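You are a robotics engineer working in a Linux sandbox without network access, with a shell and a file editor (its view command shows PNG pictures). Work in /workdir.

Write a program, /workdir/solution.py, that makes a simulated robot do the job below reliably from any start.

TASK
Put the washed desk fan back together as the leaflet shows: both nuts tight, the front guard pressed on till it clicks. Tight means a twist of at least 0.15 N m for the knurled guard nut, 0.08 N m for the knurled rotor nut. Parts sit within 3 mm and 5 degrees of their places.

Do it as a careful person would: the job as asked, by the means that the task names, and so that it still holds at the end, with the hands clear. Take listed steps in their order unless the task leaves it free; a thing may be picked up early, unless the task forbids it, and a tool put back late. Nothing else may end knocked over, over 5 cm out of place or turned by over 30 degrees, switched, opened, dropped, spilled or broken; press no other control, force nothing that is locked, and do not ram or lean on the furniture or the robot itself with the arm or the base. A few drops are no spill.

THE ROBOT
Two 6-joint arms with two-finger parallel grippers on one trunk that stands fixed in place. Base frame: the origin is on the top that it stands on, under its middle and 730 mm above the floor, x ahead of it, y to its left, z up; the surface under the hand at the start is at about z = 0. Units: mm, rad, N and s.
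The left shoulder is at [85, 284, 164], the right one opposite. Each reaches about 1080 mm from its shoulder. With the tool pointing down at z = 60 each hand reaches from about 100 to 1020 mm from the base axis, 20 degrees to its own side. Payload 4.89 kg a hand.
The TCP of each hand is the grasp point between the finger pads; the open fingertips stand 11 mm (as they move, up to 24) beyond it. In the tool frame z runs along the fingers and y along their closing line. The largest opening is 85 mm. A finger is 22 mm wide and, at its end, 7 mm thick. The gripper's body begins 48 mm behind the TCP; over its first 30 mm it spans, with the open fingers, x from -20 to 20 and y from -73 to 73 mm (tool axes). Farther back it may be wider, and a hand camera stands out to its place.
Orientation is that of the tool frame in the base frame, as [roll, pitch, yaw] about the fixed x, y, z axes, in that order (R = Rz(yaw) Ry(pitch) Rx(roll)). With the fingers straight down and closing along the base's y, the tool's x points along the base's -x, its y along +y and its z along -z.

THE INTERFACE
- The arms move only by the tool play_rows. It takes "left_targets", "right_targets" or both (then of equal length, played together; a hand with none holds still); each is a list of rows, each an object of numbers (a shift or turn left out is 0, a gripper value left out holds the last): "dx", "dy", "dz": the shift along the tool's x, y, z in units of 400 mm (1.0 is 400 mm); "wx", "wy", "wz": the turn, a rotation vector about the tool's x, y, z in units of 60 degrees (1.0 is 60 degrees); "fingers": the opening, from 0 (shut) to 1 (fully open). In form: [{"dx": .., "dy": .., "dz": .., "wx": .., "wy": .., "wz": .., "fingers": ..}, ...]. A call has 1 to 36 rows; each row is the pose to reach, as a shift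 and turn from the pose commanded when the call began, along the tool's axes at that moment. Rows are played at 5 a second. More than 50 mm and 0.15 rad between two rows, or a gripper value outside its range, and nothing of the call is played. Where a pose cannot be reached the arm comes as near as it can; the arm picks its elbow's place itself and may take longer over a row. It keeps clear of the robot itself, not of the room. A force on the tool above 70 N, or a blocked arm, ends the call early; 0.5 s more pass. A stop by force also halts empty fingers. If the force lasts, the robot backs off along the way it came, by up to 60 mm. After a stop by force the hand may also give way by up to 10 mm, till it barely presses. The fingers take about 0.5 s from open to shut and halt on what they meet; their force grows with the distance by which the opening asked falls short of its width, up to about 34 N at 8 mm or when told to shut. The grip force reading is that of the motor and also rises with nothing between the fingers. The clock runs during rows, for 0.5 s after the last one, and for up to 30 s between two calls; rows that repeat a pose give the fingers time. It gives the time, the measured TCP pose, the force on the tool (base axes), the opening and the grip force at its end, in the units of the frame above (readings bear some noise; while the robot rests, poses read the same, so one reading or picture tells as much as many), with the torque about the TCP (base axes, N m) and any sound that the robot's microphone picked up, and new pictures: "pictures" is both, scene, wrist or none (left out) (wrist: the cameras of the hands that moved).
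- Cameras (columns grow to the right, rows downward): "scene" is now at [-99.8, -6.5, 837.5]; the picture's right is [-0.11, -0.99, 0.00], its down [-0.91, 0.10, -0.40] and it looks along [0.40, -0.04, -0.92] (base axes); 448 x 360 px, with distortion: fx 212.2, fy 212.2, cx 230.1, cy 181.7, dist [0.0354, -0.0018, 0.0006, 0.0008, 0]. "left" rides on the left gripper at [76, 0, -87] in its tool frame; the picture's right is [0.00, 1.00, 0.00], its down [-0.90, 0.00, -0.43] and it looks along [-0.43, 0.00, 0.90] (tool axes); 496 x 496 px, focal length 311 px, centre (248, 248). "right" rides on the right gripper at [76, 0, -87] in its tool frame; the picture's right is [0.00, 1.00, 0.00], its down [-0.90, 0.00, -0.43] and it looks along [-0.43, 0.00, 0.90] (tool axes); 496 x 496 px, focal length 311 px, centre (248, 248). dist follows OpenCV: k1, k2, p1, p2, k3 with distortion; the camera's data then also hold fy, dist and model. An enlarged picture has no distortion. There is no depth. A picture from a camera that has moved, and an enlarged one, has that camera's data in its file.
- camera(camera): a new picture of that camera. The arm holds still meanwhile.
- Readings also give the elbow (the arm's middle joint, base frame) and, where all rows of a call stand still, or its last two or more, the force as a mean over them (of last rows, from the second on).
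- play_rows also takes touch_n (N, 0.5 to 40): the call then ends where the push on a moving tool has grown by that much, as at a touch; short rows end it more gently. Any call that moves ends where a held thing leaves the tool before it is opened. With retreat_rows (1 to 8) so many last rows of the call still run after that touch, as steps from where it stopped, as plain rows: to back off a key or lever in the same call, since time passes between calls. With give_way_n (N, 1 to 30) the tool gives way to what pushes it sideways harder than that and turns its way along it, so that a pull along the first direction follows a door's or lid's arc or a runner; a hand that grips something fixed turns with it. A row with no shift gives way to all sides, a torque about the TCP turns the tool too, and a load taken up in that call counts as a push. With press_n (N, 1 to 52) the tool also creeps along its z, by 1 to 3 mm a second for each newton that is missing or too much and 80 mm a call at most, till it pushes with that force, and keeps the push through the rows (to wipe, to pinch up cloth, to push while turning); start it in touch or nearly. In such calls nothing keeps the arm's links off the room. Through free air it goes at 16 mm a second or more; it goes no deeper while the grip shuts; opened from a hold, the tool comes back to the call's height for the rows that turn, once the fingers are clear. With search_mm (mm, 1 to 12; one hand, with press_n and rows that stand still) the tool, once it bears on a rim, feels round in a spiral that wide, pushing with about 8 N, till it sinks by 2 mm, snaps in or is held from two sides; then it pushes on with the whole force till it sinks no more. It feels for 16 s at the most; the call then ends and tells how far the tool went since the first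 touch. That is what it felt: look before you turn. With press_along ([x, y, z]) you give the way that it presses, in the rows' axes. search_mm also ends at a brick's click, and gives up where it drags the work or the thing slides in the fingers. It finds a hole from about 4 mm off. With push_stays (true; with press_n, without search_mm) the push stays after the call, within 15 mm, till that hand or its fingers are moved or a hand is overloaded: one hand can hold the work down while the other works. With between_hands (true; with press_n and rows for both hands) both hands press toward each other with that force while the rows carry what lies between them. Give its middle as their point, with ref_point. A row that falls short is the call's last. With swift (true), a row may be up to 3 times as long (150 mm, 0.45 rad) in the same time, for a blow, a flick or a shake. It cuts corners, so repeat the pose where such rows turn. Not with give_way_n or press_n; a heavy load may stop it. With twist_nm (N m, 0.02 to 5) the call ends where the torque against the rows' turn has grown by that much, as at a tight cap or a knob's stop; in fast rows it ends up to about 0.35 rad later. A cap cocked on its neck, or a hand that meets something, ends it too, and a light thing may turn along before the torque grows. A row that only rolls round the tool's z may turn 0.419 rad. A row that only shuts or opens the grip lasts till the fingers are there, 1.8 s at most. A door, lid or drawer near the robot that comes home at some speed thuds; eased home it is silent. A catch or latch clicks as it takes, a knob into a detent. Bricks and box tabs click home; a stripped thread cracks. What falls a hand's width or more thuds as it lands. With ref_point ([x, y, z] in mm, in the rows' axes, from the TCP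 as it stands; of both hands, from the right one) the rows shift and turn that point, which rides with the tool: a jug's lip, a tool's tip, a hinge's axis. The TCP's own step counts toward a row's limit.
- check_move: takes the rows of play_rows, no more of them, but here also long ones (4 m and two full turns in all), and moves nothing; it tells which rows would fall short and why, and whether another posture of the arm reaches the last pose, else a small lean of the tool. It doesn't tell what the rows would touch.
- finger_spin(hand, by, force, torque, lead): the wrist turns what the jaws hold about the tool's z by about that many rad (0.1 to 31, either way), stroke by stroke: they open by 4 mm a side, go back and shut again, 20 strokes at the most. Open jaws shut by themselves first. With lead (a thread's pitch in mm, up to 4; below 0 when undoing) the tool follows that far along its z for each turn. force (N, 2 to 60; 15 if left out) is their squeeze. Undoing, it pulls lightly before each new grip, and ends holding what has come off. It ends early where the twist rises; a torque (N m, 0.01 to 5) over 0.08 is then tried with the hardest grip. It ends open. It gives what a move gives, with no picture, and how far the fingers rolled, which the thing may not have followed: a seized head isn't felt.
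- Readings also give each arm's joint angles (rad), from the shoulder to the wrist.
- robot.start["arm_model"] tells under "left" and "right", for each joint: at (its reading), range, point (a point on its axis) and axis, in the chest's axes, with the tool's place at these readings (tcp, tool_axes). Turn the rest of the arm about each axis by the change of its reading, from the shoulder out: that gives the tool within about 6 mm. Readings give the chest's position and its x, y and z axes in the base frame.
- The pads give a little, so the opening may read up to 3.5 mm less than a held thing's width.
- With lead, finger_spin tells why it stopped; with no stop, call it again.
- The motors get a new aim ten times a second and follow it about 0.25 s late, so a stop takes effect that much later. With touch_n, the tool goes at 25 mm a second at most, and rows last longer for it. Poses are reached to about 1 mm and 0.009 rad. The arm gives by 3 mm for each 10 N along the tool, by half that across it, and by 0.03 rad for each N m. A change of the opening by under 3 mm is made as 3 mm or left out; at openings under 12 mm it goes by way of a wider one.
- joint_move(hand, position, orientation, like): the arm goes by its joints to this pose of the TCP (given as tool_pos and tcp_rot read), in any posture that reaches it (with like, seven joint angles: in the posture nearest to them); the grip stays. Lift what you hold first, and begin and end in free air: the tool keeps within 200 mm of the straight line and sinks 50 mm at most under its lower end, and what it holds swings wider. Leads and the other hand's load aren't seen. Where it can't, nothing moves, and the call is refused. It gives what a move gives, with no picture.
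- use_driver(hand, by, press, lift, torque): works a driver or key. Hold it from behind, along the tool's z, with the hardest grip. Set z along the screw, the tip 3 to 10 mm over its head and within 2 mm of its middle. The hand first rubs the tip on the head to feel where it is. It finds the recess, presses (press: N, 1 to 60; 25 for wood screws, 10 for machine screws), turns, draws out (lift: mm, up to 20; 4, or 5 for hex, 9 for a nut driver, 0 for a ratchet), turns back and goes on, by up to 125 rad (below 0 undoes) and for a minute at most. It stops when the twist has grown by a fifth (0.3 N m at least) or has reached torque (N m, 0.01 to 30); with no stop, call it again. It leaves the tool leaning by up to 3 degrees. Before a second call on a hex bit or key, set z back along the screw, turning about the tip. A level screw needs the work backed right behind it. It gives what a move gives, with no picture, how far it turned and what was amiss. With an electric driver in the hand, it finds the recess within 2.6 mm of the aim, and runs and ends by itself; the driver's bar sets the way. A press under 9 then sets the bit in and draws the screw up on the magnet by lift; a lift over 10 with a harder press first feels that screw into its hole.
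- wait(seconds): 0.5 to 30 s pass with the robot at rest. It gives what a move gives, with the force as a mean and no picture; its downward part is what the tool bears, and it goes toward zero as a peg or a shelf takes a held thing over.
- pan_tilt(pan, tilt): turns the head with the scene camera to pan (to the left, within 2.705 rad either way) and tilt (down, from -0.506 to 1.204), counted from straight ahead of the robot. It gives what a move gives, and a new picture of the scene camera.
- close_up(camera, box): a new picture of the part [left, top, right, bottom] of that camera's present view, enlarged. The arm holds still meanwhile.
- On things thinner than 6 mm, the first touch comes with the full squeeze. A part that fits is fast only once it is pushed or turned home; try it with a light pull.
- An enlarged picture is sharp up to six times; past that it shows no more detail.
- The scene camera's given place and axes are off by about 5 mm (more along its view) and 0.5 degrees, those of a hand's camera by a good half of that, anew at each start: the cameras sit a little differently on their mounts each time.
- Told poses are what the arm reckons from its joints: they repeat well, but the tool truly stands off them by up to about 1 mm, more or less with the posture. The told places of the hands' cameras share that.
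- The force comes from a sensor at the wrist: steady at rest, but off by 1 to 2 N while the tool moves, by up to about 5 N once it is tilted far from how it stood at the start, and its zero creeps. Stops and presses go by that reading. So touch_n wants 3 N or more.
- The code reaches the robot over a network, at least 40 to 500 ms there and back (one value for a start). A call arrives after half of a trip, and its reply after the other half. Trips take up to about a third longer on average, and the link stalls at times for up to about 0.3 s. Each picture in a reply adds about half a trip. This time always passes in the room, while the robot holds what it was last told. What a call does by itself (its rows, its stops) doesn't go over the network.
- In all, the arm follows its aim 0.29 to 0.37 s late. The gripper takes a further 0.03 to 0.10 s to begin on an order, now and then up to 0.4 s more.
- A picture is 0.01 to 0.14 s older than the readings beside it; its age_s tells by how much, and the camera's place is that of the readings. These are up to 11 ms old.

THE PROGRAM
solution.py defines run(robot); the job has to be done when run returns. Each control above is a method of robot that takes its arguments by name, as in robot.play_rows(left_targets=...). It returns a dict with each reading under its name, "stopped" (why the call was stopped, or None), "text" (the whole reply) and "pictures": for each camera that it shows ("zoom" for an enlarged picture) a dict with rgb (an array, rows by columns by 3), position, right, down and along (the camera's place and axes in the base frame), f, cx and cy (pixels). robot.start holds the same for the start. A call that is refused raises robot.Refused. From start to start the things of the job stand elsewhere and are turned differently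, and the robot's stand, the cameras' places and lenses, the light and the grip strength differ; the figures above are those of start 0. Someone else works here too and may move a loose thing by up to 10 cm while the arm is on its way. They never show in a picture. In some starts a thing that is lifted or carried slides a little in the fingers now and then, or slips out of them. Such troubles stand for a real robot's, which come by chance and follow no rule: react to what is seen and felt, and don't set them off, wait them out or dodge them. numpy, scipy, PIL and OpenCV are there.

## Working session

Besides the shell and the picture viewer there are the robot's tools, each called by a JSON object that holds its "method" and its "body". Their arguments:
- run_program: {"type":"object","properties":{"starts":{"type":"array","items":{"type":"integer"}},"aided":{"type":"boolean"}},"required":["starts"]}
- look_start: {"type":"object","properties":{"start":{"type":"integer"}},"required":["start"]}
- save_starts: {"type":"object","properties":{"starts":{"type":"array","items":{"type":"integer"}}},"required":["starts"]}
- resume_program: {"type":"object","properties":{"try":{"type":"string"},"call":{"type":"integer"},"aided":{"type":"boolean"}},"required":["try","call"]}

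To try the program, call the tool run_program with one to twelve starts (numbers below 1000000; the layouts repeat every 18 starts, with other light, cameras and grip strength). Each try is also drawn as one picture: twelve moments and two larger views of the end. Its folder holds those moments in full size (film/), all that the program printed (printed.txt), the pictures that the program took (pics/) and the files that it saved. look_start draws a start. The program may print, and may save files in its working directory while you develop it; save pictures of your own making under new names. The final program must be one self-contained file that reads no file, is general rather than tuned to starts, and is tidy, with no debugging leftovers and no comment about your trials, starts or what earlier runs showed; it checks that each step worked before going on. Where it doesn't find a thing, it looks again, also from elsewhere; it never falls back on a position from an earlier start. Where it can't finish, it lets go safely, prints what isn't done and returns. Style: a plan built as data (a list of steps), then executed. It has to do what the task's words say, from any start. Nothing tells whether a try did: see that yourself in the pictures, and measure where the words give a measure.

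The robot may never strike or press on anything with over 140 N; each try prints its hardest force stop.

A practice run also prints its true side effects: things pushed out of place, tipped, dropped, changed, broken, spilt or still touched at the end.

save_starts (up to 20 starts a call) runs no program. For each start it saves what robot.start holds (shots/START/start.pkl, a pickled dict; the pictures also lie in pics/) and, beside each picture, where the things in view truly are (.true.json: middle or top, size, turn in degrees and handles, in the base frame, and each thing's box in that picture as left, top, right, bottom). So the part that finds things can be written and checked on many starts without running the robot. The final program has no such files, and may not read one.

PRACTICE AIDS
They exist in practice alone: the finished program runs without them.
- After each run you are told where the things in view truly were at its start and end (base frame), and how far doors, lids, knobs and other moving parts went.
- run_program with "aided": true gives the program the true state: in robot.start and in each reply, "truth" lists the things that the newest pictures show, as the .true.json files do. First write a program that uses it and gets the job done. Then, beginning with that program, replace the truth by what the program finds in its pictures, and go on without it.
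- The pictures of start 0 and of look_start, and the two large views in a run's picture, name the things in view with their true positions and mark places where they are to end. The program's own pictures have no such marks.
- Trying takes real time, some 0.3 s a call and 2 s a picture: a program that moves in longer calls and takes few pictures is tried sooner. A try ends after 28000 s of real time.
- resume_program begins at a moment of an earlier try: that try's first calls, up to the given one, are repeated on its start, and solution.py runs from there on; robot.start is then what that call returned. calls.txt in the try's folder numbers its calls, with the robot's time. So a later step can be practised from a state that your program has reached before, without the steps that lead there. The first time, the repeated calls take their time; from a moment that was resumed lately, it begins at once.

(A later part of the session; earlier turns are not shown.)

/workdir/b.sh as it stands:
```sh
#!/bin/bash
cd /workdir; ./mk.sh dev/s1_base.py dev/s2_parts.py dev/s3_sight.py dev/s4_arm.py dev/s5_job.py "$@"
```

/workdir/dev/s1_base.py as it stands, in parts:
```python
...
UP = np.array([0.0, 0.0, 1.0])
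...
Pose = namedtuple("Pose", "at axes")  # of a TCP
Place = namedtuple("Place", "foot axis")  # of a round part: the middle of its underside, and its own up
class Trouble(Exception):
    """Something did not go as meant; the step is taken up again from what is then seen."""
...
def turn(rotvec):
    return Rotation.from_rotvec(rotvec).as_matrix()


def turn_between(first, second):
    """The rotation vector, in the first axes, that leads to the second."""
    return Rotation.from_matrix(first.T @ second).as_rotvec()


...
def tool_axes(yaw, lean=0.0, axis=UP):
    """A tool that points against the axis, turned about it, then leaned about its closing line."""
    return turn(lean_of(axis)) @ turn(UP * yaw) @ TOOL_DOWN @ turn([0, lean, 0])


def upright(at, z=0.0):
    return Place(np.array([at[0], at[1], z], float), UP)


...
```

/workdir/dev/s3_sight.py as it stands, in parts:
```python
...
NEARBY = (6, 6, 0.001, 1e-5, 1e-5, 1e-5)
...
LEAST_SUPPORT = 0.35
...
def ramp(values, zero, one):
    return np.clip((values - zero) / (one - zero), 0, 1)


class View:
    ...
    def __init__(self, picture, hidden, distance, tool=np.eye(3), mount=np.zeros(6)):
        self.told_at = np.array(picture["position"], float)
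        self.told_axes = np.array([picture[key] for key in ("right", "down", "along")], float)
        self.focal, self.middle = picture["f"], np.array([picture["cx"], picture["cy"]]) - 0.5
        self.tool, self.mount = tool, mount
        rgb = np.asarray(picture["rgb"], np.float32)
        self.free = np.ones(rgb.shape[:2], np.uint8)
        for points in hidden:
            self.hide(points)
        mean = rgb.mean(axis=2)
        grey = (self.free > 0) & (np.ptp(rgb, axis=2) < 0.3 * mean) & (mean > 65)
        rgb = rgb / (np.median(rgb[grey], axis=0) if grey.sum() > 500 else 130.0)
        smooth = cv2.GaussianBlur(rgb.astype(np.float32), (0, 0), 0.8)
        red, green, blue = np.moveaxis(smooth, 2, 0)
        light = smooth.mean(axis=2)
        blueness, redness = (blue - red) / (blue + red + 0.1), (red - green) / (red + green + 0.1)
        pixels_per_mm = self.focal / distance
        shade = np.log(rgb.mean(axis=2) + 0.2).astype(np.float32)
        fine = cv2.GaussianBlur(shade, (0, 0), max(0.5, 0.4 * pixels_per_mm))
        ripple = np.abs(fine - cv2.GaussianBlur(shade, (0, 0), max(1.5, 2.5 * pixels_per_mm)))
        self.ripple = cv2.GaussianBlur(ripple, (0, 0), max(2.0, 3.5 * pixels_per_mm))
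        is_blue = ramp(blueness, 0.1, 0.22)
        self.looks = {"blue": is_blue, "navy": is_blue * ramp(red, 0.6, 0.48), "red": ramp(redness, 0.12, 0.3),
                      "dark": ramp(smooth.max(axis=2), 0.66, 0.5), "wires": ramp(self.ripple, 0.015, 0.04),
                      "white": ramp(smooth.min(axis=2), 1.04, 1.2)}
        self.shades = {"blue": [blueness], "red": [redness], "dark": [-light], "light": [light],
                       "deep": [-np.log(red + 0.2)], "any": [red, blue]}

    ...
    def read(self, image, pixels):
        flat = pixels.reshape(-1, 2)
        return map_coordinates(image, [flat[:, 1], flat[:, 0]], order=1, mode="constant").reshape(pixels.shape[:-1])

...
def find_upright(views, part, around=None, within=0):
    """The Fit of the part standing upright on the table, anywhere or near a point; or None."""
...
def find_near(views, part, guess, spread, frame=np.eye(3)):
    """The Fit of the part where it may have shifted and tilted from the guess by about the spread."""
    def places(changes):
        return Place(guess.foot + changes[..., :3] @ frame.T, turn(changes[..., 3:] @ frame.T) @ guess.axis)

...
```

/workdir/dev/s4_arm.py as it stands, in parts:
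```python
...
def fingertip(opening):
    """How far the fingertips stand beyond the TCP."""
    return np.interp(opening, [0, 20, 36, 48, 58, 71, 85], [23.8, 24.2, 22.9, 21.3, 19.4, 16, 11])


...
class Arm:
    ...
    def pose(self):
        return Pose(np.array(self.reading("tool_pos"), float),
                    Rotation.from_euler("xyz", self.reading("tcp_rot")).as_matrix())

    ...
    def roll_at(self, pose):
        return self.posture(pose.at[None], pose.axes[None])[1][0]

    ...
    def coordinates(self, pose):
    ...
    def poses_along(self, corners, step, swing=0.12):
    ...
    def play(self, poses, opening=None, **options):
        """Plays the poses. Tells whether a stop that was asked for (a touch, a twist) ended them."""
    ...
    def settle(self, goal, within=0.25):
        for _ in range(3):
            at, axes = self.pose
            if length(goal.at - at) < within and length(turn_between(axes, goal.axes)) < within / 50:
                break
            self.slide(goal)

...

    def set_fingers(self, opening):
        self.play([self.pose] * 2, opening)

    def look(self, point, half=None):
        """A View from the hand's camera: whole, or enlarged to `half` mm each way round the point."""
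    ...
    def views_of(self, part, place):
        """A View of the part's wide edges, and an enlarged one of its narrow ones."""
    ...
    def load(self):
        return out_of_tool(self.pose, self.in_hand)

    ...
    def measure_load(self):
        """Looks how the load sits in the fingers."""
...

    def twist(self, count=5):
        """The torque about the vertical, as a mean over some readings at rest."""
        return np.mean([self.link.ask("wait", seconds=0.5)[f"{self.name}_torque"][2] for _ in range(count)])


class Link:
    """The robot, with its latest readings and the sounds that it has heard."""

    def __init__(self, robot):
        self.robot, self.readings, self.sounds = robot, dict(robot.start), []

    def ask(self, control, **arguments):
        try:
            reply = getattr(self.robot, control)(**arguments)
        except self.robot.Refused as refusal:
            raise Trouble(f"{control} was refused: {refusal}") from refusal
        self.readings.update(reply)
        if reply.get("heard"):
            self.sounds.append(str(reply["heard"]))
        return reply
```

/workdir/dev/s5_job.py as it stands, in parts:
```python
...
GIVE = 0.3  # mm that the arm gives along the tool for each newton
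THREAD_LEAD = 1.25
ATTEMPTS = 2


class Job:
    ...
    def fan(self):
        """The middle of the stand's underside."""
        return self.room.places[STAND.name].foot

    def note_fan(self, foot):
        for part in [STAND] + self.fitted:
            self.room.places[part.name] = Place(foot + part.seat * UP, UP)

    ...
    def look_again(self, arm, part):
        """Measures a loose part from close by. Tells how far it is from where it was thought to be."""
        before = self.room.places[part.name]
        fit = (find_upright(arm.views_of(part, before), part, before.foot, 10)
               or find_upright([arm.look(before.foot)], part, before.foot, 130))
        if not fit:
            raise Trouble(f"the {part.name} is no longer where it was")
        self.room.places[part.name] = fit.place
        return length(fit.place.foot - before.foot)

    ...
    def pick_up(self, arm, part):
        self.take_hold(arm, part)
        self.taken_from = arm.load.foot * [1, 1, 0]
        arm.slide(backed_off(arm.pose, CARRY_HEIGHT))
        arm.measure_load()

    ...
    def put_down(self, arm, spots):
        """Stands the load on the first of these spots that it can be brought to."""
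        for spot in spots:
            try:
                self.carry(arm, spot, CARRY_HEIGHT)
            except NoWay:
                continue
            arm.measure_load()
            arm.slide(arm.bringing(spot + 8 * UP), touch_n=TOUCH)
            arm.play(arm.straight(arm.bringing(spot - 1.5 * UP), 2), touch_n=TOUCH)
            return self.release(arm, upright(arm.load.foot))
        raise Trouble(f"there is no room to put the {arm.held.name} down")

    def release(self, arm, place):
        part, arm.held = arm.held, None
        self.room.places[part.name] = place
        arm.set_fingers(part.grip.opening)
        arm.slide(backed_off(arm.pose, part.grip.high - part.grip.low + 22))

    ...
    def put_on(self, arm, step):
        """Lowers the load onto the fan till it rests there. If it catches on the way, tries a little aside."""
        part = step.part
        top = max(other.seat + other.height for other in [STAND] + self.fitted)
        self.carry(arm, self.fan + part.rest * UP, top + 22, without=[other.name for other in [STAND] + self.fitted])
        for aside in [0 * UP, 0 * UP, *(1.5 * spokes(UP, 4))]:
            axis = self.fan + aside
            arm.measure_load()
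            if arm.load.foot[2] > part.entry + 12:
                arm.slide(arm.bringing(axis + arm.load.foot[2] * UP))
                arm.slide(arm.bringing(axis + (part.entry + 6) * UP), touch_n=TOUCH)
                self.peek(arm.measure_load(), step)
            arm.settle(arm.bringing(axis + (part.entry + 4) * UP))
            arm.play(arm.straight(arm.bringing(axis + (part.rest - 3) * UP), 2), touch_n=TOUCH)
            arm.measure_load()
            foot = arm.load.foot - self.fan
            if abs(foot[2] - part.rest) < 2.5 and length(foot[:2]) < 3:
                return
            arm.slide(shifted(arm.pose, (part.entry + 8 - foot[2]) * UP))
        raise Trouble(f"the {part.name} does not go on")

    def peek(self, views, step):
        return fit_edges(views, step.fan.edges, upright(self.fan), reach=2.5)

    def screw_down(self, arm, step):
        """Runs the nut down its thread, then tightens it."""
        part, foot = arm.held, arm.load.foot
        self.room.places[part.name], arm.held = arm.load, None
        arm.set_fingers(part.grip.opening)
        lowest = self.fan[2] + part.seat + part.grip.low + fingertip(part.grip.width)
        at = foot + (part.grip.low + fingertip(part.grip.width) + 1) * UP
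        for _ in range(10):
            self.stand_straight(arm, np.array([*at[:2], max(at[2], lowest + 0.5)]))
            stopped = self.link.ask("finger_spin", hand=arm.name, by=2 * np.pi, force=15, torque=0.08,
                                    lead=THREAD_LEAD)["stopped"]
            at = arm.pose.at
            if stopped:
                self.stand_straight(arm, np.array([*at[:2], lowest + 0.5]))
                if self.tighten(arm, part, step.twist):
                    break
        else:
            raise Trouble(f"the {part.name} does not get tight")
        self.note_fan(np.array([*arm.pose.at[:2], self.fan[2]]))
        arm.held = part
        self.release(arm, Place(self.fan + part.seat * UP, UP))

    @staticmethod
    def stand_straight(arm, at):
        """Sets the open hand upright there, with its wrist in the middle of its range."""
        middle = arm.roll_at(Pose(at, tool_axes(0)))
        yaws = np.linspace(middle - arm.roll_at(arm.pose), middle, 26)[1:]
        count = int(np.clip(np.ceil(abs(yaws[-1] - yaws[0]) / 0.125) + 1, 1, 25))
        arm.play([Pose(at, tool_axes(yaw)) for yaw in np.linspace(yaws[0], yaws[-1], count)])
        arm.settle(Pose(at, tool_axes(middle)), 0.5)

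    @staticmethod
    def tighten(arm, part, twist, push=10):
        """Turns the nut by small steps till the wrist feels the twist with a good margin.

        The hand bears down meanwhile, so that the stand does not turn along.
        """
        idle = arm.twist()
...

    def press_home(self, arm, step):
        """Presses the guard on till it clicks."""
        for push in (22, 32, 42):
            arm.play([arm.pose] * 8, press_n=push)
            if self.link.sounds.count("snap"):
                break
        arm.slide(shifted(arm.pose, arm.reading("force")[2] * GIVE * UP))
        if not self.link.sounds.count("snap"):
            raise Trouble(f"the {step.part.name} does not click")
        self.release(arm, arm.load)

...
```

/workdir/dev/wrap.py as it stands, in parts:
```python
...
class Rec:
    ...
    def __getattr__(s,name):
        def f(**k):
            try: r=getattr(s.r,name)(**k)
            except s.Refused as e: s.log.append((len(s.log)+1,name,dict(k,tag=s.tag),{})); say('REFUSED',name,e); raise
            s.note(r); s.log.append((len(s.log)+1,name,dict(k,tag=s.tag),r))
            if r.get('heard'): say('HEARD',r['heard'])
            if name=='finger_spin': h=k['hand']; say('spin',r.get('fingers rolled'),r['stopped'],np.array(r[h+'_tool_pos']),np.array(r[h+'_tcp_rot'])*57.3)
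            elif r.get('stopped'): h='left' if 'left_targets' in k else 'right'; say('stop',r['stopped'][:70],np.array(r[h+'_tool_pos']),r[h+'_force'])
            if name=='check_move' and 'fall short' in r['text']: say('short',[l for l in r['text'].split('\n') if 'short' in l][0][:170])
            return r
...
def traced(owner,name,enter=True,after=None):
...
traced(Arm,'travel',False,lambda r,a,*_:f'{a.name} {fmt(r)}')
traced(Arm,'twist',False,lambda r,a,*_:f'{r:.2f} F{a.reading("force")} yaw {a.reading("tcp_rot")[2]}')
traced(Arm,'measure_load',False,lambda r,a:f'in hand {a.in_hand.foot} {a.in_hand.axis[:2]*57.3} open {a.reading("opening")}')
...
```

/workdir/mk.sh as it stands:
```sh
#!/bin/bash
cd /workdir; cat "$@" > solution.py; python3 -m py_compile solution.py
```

View /workdir/pics/a.png

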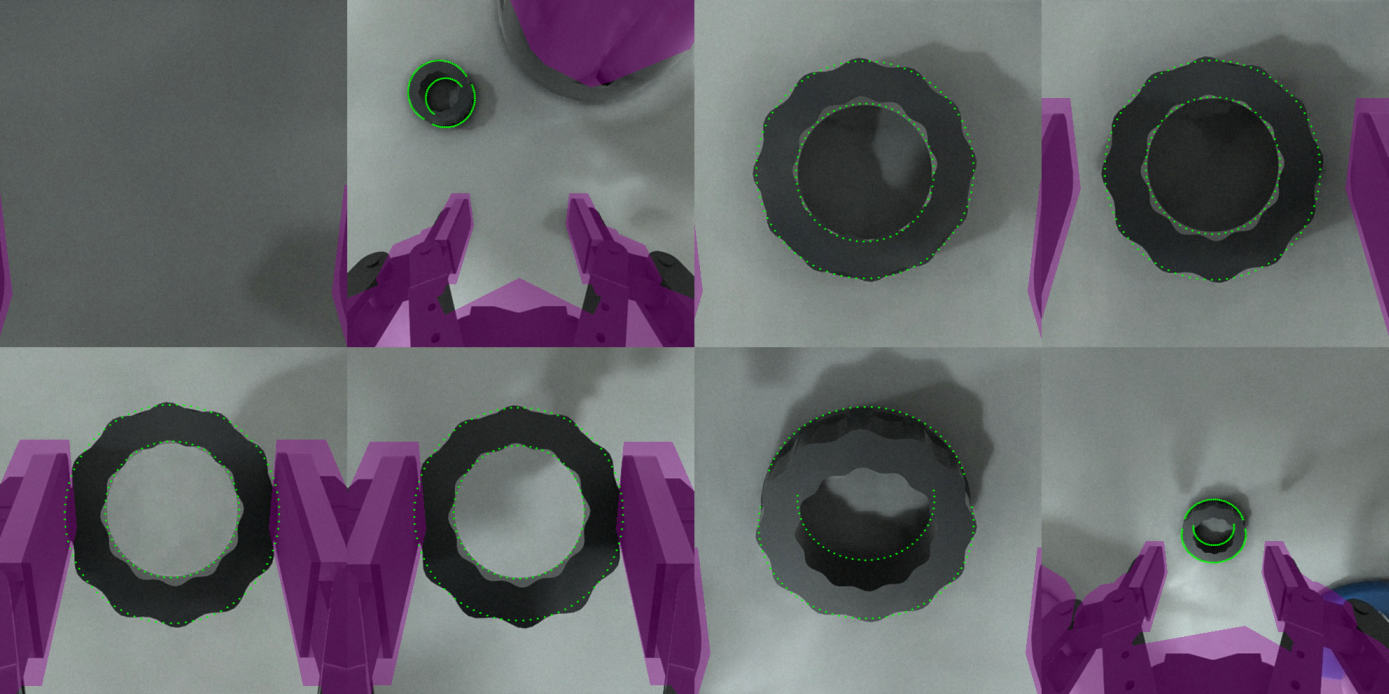

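```bash
cd /workdir && python3 - <<'E'
p='/workdir/dev/s5_job.py'; s=open(p).read()
old=s[s.index("    def peek("):s.index("    def press_home(")]
s=s.replace(old,'''    def screw_down(self, arm, step):
        """Runs the nut down its thread a turn at a time, then tightens it."""
        part, at = step.part, arm.load.foot
        self.room.places[part.name], arm.held = arm.load, None
        arm.set_fingers(part.grip.opening)
        above = part.grip.low + fingertip(part.grip.width) + 0.5
        pushes = [12, 24]
        for turns in range(9):
            z = max(self.fan[2] + part.rest - (turns - 1) * THREAD_LEAD, self.fan[2] + part.seat) + above
            arm.stand_straight(np.array([*at[:2], z]))
            snug = self.link.ask("finger_spin", hand=arm.name, by=2 * np.pi, force=15, torque=0.08,
                                 lead=THREAD_LEAD)["stopped"]
            at = arm.pose.at
            if snug and pushes:
                arm.stand_straight(np.array([*at[:2], z - 0.5]))
                if self.tighten(arm, part, step.twist, pushes.pop(0)):
                    self.note_fan(np.array([*arm.pose.at[:2], self.fan[2]]))
                    return self.release(arm, part, Place(self.fan + part.seat * UP, UP))
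        raise Trouble(f"the {part.name} does not get tight")

    @staticmethod
    def tighten(arm, part, twist, push):
        """Turns the nut slowly till the wrist has twice felt well over the twist. Tells whether it did.

        The hand bears down meanwhile, so that the stand does not turn along.
        """
        arm.set_fingers(0)
        first, felt = arm.pose.axes, 0
        while felt < 2 and (left := 0.55 - turn_between(first, arm.pose.axes)[2]) > 0.1:
            at, axes = arm.pose
            angles = [0, 0, 0, *np.arange(0.02, min(left, 0.4), 0.02)]
            felt += arm.play([Pose(at, turn(-angle * UP) @ axes) for angle in angles],
                             press_n=push, twist_nm=TWIST_MARGIN * twist)
        arm.set_fingers(part.grip.opening)
        return felt > 0

''')
s=s.replace("self.peek(arm.measure_load(), step)","arm.measure_load()")
s=s.replace('''    def release(self, arm, place):
        part, arm.held = arm.held, None
        self.room.places[part.name] = place''','''    def release(self, arm, part, place):
        arm.held, self.room.places[part.name] = None, place''')
s=s.replace("self.release(arm, upright(arm.load.foot))","self.release(arm, arm.held, upright(arm.load.foot))")
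s=s.replace("self.release(arm, arm.load)","self.release(arm, step.part, arm.load)")
s=s.replace("THREAD_LEAD = 1.25\n","THREAD_LEAD = 1.25\nTWIST_MARGIN = 2.2\n").replace("ATTEMPTS = 2","ATTEMPTS = 3")
s=s.replace('''        fit = (find_upright(arm.views_of(part, before), part, before.foot, 10)
               or find_upright([arm.look(before.foot)], part, before.foot, 130))
''','''        fit = find_near(arm.views_of(part, before), part, before, NEARBY)
        if fit.support < LEAST_SUPPORT:
            fit = find_upright([arm.look(before.foot)], part, before.foot, 130)
''')
open(p,'w').write(s)
p='/workdir/dev/s4_arm.py'; s=open(p).read()
s=s.replace('''    def set_fingers(''','''    def stand_straight(self, at):
        """Sets the hand upright at a point close by, with its wrist in the middle of its range."""
        goal = Pose(at, tool_axes(self.roll_at(Pose(at, tool_axes(0)))))
        self.play(self.poses_along([self.coordinates(self.pose), self.coordinates(goal)], 10) + [goal])
        self.settle(goal, 0.5)

    def set_fingers(''')
s=s[:s.index("    def twist(")].rstrip()+"\n\n\n"+s[s.index("class Link:"):]
open(p,'w').write(s)
p='/workdir/dev/s3_sight.py'; s=open(p).read()
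s=s.replace("ramp(smooth.max(axis=2), 0.66, 0.5)","ramp(smooth.max(axis=2), 0.75, 0.55)")
open(p,'w').write(s)
p='/workdir/dev/wrap.py'; s=open(p).read()
s=s.replace("traced(Arm,'twist'","#traced(Arm,'twist'").replace("np.array(r[h+'_tool_pos']),r[h+'_force'])","np.array(r[h+'_tool_pos']),r[h+'_force'],'yaw',round(r[h+'_tcp_rot'][2]*57.3,1))")
open(p,'w').write(s)
E
python3 dev/tsurvey.py xx 'runs/015*' 'runs/016*' | cut -c1-220; ./b.sh dev/wrap.py
```

```text
18 leaf [ 1. -6.] 1.8 wall 626.0 | stand 4.7 0.25 0.70 | back gu 3.0 0.09 0.93 | guard n 2.1 0.25 0.79 | rotor 3.5 0.21 0.84 | rotor n 2.4 0.12 0.98 | front g 5.0 0.22 0.70 2.8s
19 leaf [4. 0.] 0.1 wall 670.0 | stand 2.0 0.20 0.70 | back gu 2.2 0.13 0.94 | guard n 2.1 0.23 0.82 | rotor 2.7 0.22 0.82 | rotor n 1.7 0.12 0.97 | front g 1.8 0.22 0.60 2.6s
20 leaf [ 6. -7.] 1.5 wall 626.0 | stand 0.5 0.26 0.77 | back gu 1.0 0.10 0.93 | guard n 1.5 0.23 0.79 | rotor 0.8 0.18 0.83 | rotor n 1.3 0.12 0.97 | front g 0.7 0.23 0.72 2.6s
21 leaf [7. 2.] -0.8 wall 574.0 | stand 1.3 0.48 0.45 | back gu 2.2 0.09 0.97 | guard n 4.2 0.26 0.78 | rotor 2.4 0.19 0.80 | rotor n 2.7 0.12 0.97 | front g 2.1 0.21 0.73 2.7s
22 leaf [ 6. -1.] -2.3 wall 520.0 | stand 2.3 0.23 0.59 | back gu 3.9 0.22 0.73 | guard n 5.4 0.29 0.68 | rotor 1.6 0.15 0.80 | rotor n 3.9 0.14 0.96 | front g 1.6 0.19 0.82 2.5s
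23 leaf [-1. -5.] -0.3 wall 670.0 | stand 4.3 0.56 0.89 | back gu 3.2 0.13 0.90 | guard n 3.6 0.29 0.74 | rotor 3.4 0.25 0.66 | rotor n 2.7 0.13 0.97 | front g 4.8 0.16 0.85 2.2s
24 leaf [-1. -3.] -0.3 wall 522.0 | stand 3.2 0.29 0.62 | back gu 2.8 0.16 0.96 | guard n 3.4 0.34 0.65 | rotor 5.1 0.20 0.85 | rotor n 3.6 0.12 0.97 | front g 3.3 0.23 0.59 2.4s
25 leaf [1. 0.] 0.2 wall 670.0 | stand 4.0 0.27 0.64 | back gu 2.8 0.12 0.95 | guard n 2.7 0.23 0.81 | rotor 3.8 0.24 0.80 | rotor n 1.7 0.12 0.97 | front g 6.0 0.23 0.63 2.4s
26 leaf [ 4. -3.] 1.4 wall 672.0 | stand 0.1 0.20 0.67 | back gu 1.0 0.12 0.88 | guard n 1.4 0.27 0.76 | rotor 2.5 0.25 0.69 | rotor n 1.1 0.12 0.97 | front g 6.3 0.23 0.59 2.5s
27 leaf [10.  3.] -0.1 wall 580.0 | stand 1.2 0.28 0.89 | back gu 1.2 0.12 0.98 | guard n 1.1 0.26 0.71 | rotor 1.5 0.16 0.79 | rotor n 2.1 0.12 0.96 | front g 1.5 0.16 0.87 2.6s
28 leaf [ 2. -1.] -0.5 wall 574.0 | stand 4.0 0.48 0.87 | back gu 3.7 0.12 0.97 | guard n 3.5 0.39 0.74 | rotor 1.2 0.18 0.82 | rotor n 2.9 0.12 0.97 | front g 1.0 0.19 0.78 2.6s
29 leaf [ 5. -7.] 1.6 wall 624.0 | stand 5.2 0.22 0.58 | back gu 5.2 0.13 0.94 | guard n 4.6 0.36 0.76 | rotor 4.1 0.22 0.79 | rotor n 3.7 0.13 0.97 | front g 4.8 0.21 0.72 2.6s
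30 leaf [2. 0.] -0.7 wall 630.0 | stand 1.1 0.24 0.73 | back gu 0.3 0.11 0.96 | guard n 0.7 0.43 0.64 | rotor 1.5 0.24 0.77 | rotor n 1.1 0.12 0.97 | front g 1.0 0.23 0.74 2.4s
31 leaf [ 3. -6.] 1.7 wall 622.0 | stand 1.3 0.24 0.67 | back gu 3.7 0.11 0.96 | guard n 4.1 0.31 0.75 | rotor 4.0 0.20 0.78 | rotor n 5.0 0.12 0.97 | front g 4.2 0.21 0.74 2.4s
32 leaf [ 2. -3.] 1.2 wall 670.0 | stand 4.4 0.39 0.63 | back gu 2.9 0.16 0.88 | guard n 2.7 0.31 0.79 | rotor 8.2 0.21 0.71 | rotor n 3.4 0.13 0.97 | front g 7.5 0.20 0.72 2.4s
33 leaf [ 4. -8.] 2.2 wall 578.0 | stand 0.7 0.42 0.64 | back gu 3.1 0.17 0.90 | guard n 3.1 0.25 0.75 | rotor 3.1 0.13 0.89 | rotor n 3.3 0.13 0.96 | front g 2.3 0.21 0.85 2.3s
34 leaf [ 4. -7.] 2.0 wall 574.0 | stand 1.1 0.41 0.69 | back gu 3.0 0.12 0.92 | guard n 1.9 0.27 0.69 | rotor 1.2 0.18 0.78 | rotor n 2.8 0.12 0.97 | front g 1.7 0.21 0.75 2.7s
35 leaf [ 2. -0.] 1.1 wall 576.0 | stand 3.0 0.29 0.86 | back gu 3.7 0.14 0.85 | guard n 4.5 0.30 0.64 | rotor 1.9 0.21 0.85 | rotor n 4.1 0.14 0.96 | front g 0.7 0.19 0.77 2.6s
```

```bash
cd /workdir && cat b.sh && wc -l dev/s*.py && cat dev/s1_base.py dev/s2_parts.py
```

```text
#!/bin/bash
cd /workdir; ./mk.sh dev/s1_base.py dev/s2_parts.py dev/s3_sight.py dev/s4_arm.py dev/s5_job.py "$@"
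   90 dev/s1_base.py
  111 dev/s2_parts.py
  300 dev/s3_sight.py
  339 dev/s4_arm.py
  368 dev/s5_job.py
    1 dev/start.py
 1209 total
"""Puts the washed desk fan back together: back guard, guard nut, rotor, rotor nut, front guard.

Units are mm, rad, N and N m. Places are in the robot's base frame unless a name says otherwise.
"""
from collections import namedtuple
from contextlib import suppress
from itertools import product

import cv2
import numpy as np
from scipy.ndimage import map_coordinates
from scipy.spatial.transform import Rotation

UP = np.array([0.0, 0.0, 1.0])
TOOL_DOWN = np.diag([-1.0, 1.0, -1.0])

Pose = namedtuple("Pose", "at axes")  # of a TCP
Place = namedtuple("Place", "foot axis")  # of a round part: the middle of its underside, and its own up


class Trouble(Exception):
    """Something did not go as meant; the step is taken up again from what is then seen."""


class NoWay(Trouble):
    """The arm has no clear way to where it was to go, and has not moved."""


def length(v):
    return np.linalg.norm(v, axis=-1)


def dot(a, b):
    return np.sum(a * b, axis=-1)


def unit(v):
    return v / (length(v)[..., None] + 1e-12)


def turn(rotvec):
    return Rotation.from_rotvec(rotvec).as_matrix()


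def turn_between(first, second):
    """The rotation vector, in the first axes, that leads to the second."""
    return Rotation.from_matrix(first.T @ second).as_rotvec()


def angle_between(a, b):
    return np.arccos(np.clip(dot(a, b), -1, 1))


def lean_of(axis):
    """The shortest rotation vector that takes UP to the axis."""
    return unit(np.cross(UP, axis) + [1e-9, 0, 0]) * angle_between(UP, axis)[..., None]


def tool_axes(yaw, lean=0.0, axis=UP):
    """A tool that points against the axis, turned about it, then leaned about its closing line."""
    return turn(lean_of(axis)) @ turn(UP * yaw) @ TOOL_DOWN @ turn([0, lean, 0])


def upright(at, z=0.0):
    return Place(np.array([at[0], at[1], z], float), UP)


def shifted(pose, by):
    return Pose(pose.at + by, pose.axes)


def backed_off(pose, by):
    return shifted(pose, -by * pose.axes[:, 2])


def into_tool(pose, place):
    return Place((place.foot - pose.at) @ pose.axes, place.axis @ pose.axes)


def out_of_tool(pose, place):
    return Place(pose.at + pose.axes @ place.foot, pose.axes @ place.axis)


def spokes(axis, count):
    """Evenly spread directions at right angles to each axis: [..., count, 3]."""
    angles = (np.arange(count) + 0.5) * 2 * np.pi / count
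    flat = np.stack([np.cos(angles), np.sin(angles), 0 * angles], axis=-1)
    return flat @ np.swapaxes(turn(lean_of(axis)), -1, -2)


# --------------------------------------------------------------------------------------------
# The parts. All are round, so each is told by radii and by heights over its own underside.
# --------------------------------------------------------------------------------------------

# A ring of material.
Ring = namedtuple("Ring", "inner outer low high")
# A circle along which about this share of the picture has this look.
Patch = namedtuple("Patch", "look radius z share")
# A circular edge. "faces" is +1 for an upper edge and -1 for a lower one, "wall" is +1 on an outer
# wall and -1 in a hole. The look is stronger on the part's side. A crease shows all round.
Edge = namedtuple("Edge", "look radius z faces wall crease", defaults=(1, False))
# The fingers close on a wall of this width, this far from the axis, between these two heights.
Grip = namedtuple("Grip", "width opening offset low high")
# On the fan, the underside first meets its guide at the height "entry", comes to "rest" when it is
# set on, and ends at "seat".
Part = namedtuple("Part", "name radius height solid patches edges grip entry rest seat")

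STAND = Part(
    "stand", 66, 165,
    solid=[Ring(0, 66, 0, 15), Ring(0, 56, 0, 100), Ring(0, 15, 100, 121), Ring(0, 5, 121, 165)],
    patches=[Patch("blue", 57, 12, 0.7), Patch("blue", 76, 0, 0), Patch("white", 27, 105, 0.9),
             Patch("blue", 27, 105, 0)],
    edges=[Edge("blue", 64.1, 2.6, -1), Edge("blue", 64.4, 12.3, 1), Edge("light", 37.8, 104.3, 1),
           Edge("any", 15, 118.8, 1, crease=True), Edge("any", 7.5, 120.1, -1),
           Edge("any", 7.5, 127.3, 1, crease=True), Edge("any", 4.05, 153.8, -1),
           Edge("any", 3.05, 165, 1, crease=True)],
    grip=None, entry=0, rest=0, seat=0)
BACK_GUARD = Part(
    "back guard", 86, 40,
    solid=[Ring(16, 44, 0, 3), Ring(44, 62, 0, 12), Ring(62, 78, 6, 26), Ring(78, 86, 16, 40)],
    patches=[Patch("wires", 58, 10, 1), Patch("wires", 72, 20, 1), Patch("wires", 102, 20, 0),
             Patch("white", 29, 3, 0.9), Patch("blue", 10, 3, 0), Patch("blue", 58, 10, 0)],
    edges=[Edge("light", 85.25, 39.6, 1, crease=True), Edge("light", 81.8, 40.4, 1, -1, crease=True),
           Edge("light", 40.05, 3.4, 1, crease=True), Edge("light", 15.35, 3.3, 1, -1, crease=True)],
    grip=Grip(3, 24, 84, 27, 40), entry=121, rest=105, seat=105)
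GUARD_NUT = Part(
    "guard nut", 24, 13,
    solid=[Ring(14, 24, 0, 13)],
    patches=[Patch("dark", 19, 12, 1), Patch("dark", 35, 5, 0), Patch("blue", 19, 12, 0)],
    edges=[Edge("dark", 23.6, -0.6, -1), Edge("dark", 23.3, 12.9, 1), Edge("dark", 16, -0.6, -1, -1)],
    grip=Grip(47, 62, 0, 2.5, 13), entry=121, rest=115, seat=108)
ROTOR = Part(
    "rotor", 70, 26,
    solid=[Ring(4, 18, 0, 26), Ring(18, 70, 0, 18)],
    patches=[Patch("navy", 11, 26, 1), Patch("blue", 32, 10, 0.7), Patch("blue", 52, 10, 0.6),
             Patch("navy", 52, 10, 0), Patch("blue", 80, 10, 0)],
    edges=[Edge("deep", 17.95, 24.2, 1), Edge("any", 18.05, 24.25, 1, crease=True),
           Edge("any", 16.6, 26, 1, crease=True), Edge("any", 4.33, 25.8, 1, -1, crease=True),
           Edge("deep", 17.5, -0.9, -1)],
    grip=Grip(36, 50, 0, 18, 26), entry=165, rest=127, seat=127)
ROTOR_NUT = Part(
    "rotor nut", 16, 20,
    solid=[Ring(0, 16, 0, 20)],
    patches=[Patch("red", 8, 14, 1), Patch("red", 28, 8, 0)],
    edges=[Edge("red", 15.8, -0.45, -1), Edge("red", 15.1, 17.3, 1), Edge("any", 15.05, 17.35, 1, crease=True)],
    grip=Grip(32, 48, 0, 5, 20), entry=165, rest=161, seat=153)
FRONT_GUARD = Part(
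    "front guard", 90, 59,
    solid=[Ring(0, 22, 40, 59), Ring(22, 60, 36, 45), Ring(60, 80, 20, 42), Ring(80, 90, 0, 28)],
    patches=[Patch("blue", 12, 59, 1), Patch("wires", 45, 44, 1), Patch("wires", 68, 38, 1),
             Patch("blue", 38, 44, 0), Patch("wires", 108, 10, 0)],
    edges=[Edge("blue", 21.45, 55.6, 1), Edge("blue", 22.05, 44.75, -1), Edge("blue", 89.7, 9, 1),
           Edge("blue", 89.2, 1, -1)],
    grip=Grip(43, 56, 0, 46.5, 59), entry=148, rest=139, seat=138)
PARTS = {part.name: part for part in (STAND, BACK_GUARD, GUARD_NUT, ROTOR, ROTOR_NUT, FRONT_GUARD)}

# The leaflet stands like a tent: its width, its height, and how far its ridge and its back lie
# behind its front foot.
LEAFLET_WIDTH, LEAFLET_HEIGHT, LEAFLET_RIDGE, LEAFLET_DEPTH = 420, 265, 133, 193


def skin(part, place):
    """Points on the corners of a part's rings."""
    corners = {(ring.outer, z) for ring in part.solid for z in (ring.low, ring.high)}
    return np.concatenate([place.foot + z * place.axis + r * spokes(place.axis, max(8, int(r / 2.6)))
                           for r, z in sorted(corners)])


def gap_to_part(points, part, place):
    offset = points - place.foot
    z = offset @ place.axis
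    r = np.sqrt(np.maximum(dot(offset, offset) - z * z, 0))
    return np.min([np.hypot(np.maximum(np.maximum(ring.inner - r, r - ring.outer), 0),
                            np.maximum(np.maximum(ring.low - z, z - ring.high), 0))
                   for ring in part.solid], axis=0)


class Room:
    """What is known of the table and the things on it."""

    def __init__(self):
        self.places = {}
        self.leaflet = None  # Pose of the middle of its front foot; x points to its back
        self.left_wall = np.inf

    def gap(self, points, without=()):
        """How far each point is from the nearest thing other than the table."""
        gaps = [self.left_wall - points[..., 1]]
        gaps += [gap_to_part(points, PARTS[name], place)
                 for name, place in self.places.items() if name not in without]
        if self.leaflet is not None:
            back, side, z = np.moveaxis((points - self.leaflet.at) @ self.leaflet.axes, -1, 0)
            rear = LEAFLET_DEPTH - LEAFLET_RIDGE
            gaps.append(np.max([
                (z * LEAFLET_RIDGE - back * LEAFLET_HEIGHT) / np.hypot(LEAFLET_RIDGE, LEAFLET_HEIGHT),
                (z * rear + (back - LEAFLET_DEPTH) * LEAFLET_HEIGHT) / np.hypot(rear, LEAFLET_HEIGHT),
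                np.abs(side) - LEAFLET_WIDTH / 2, z - LEAFLET_HEIGHT], axis=0))
            gaps.append(self.leaflet.at[0] + LEAFLET_DEPTH - points[..., 0])
        return np.min(gaps, axis=0)
```

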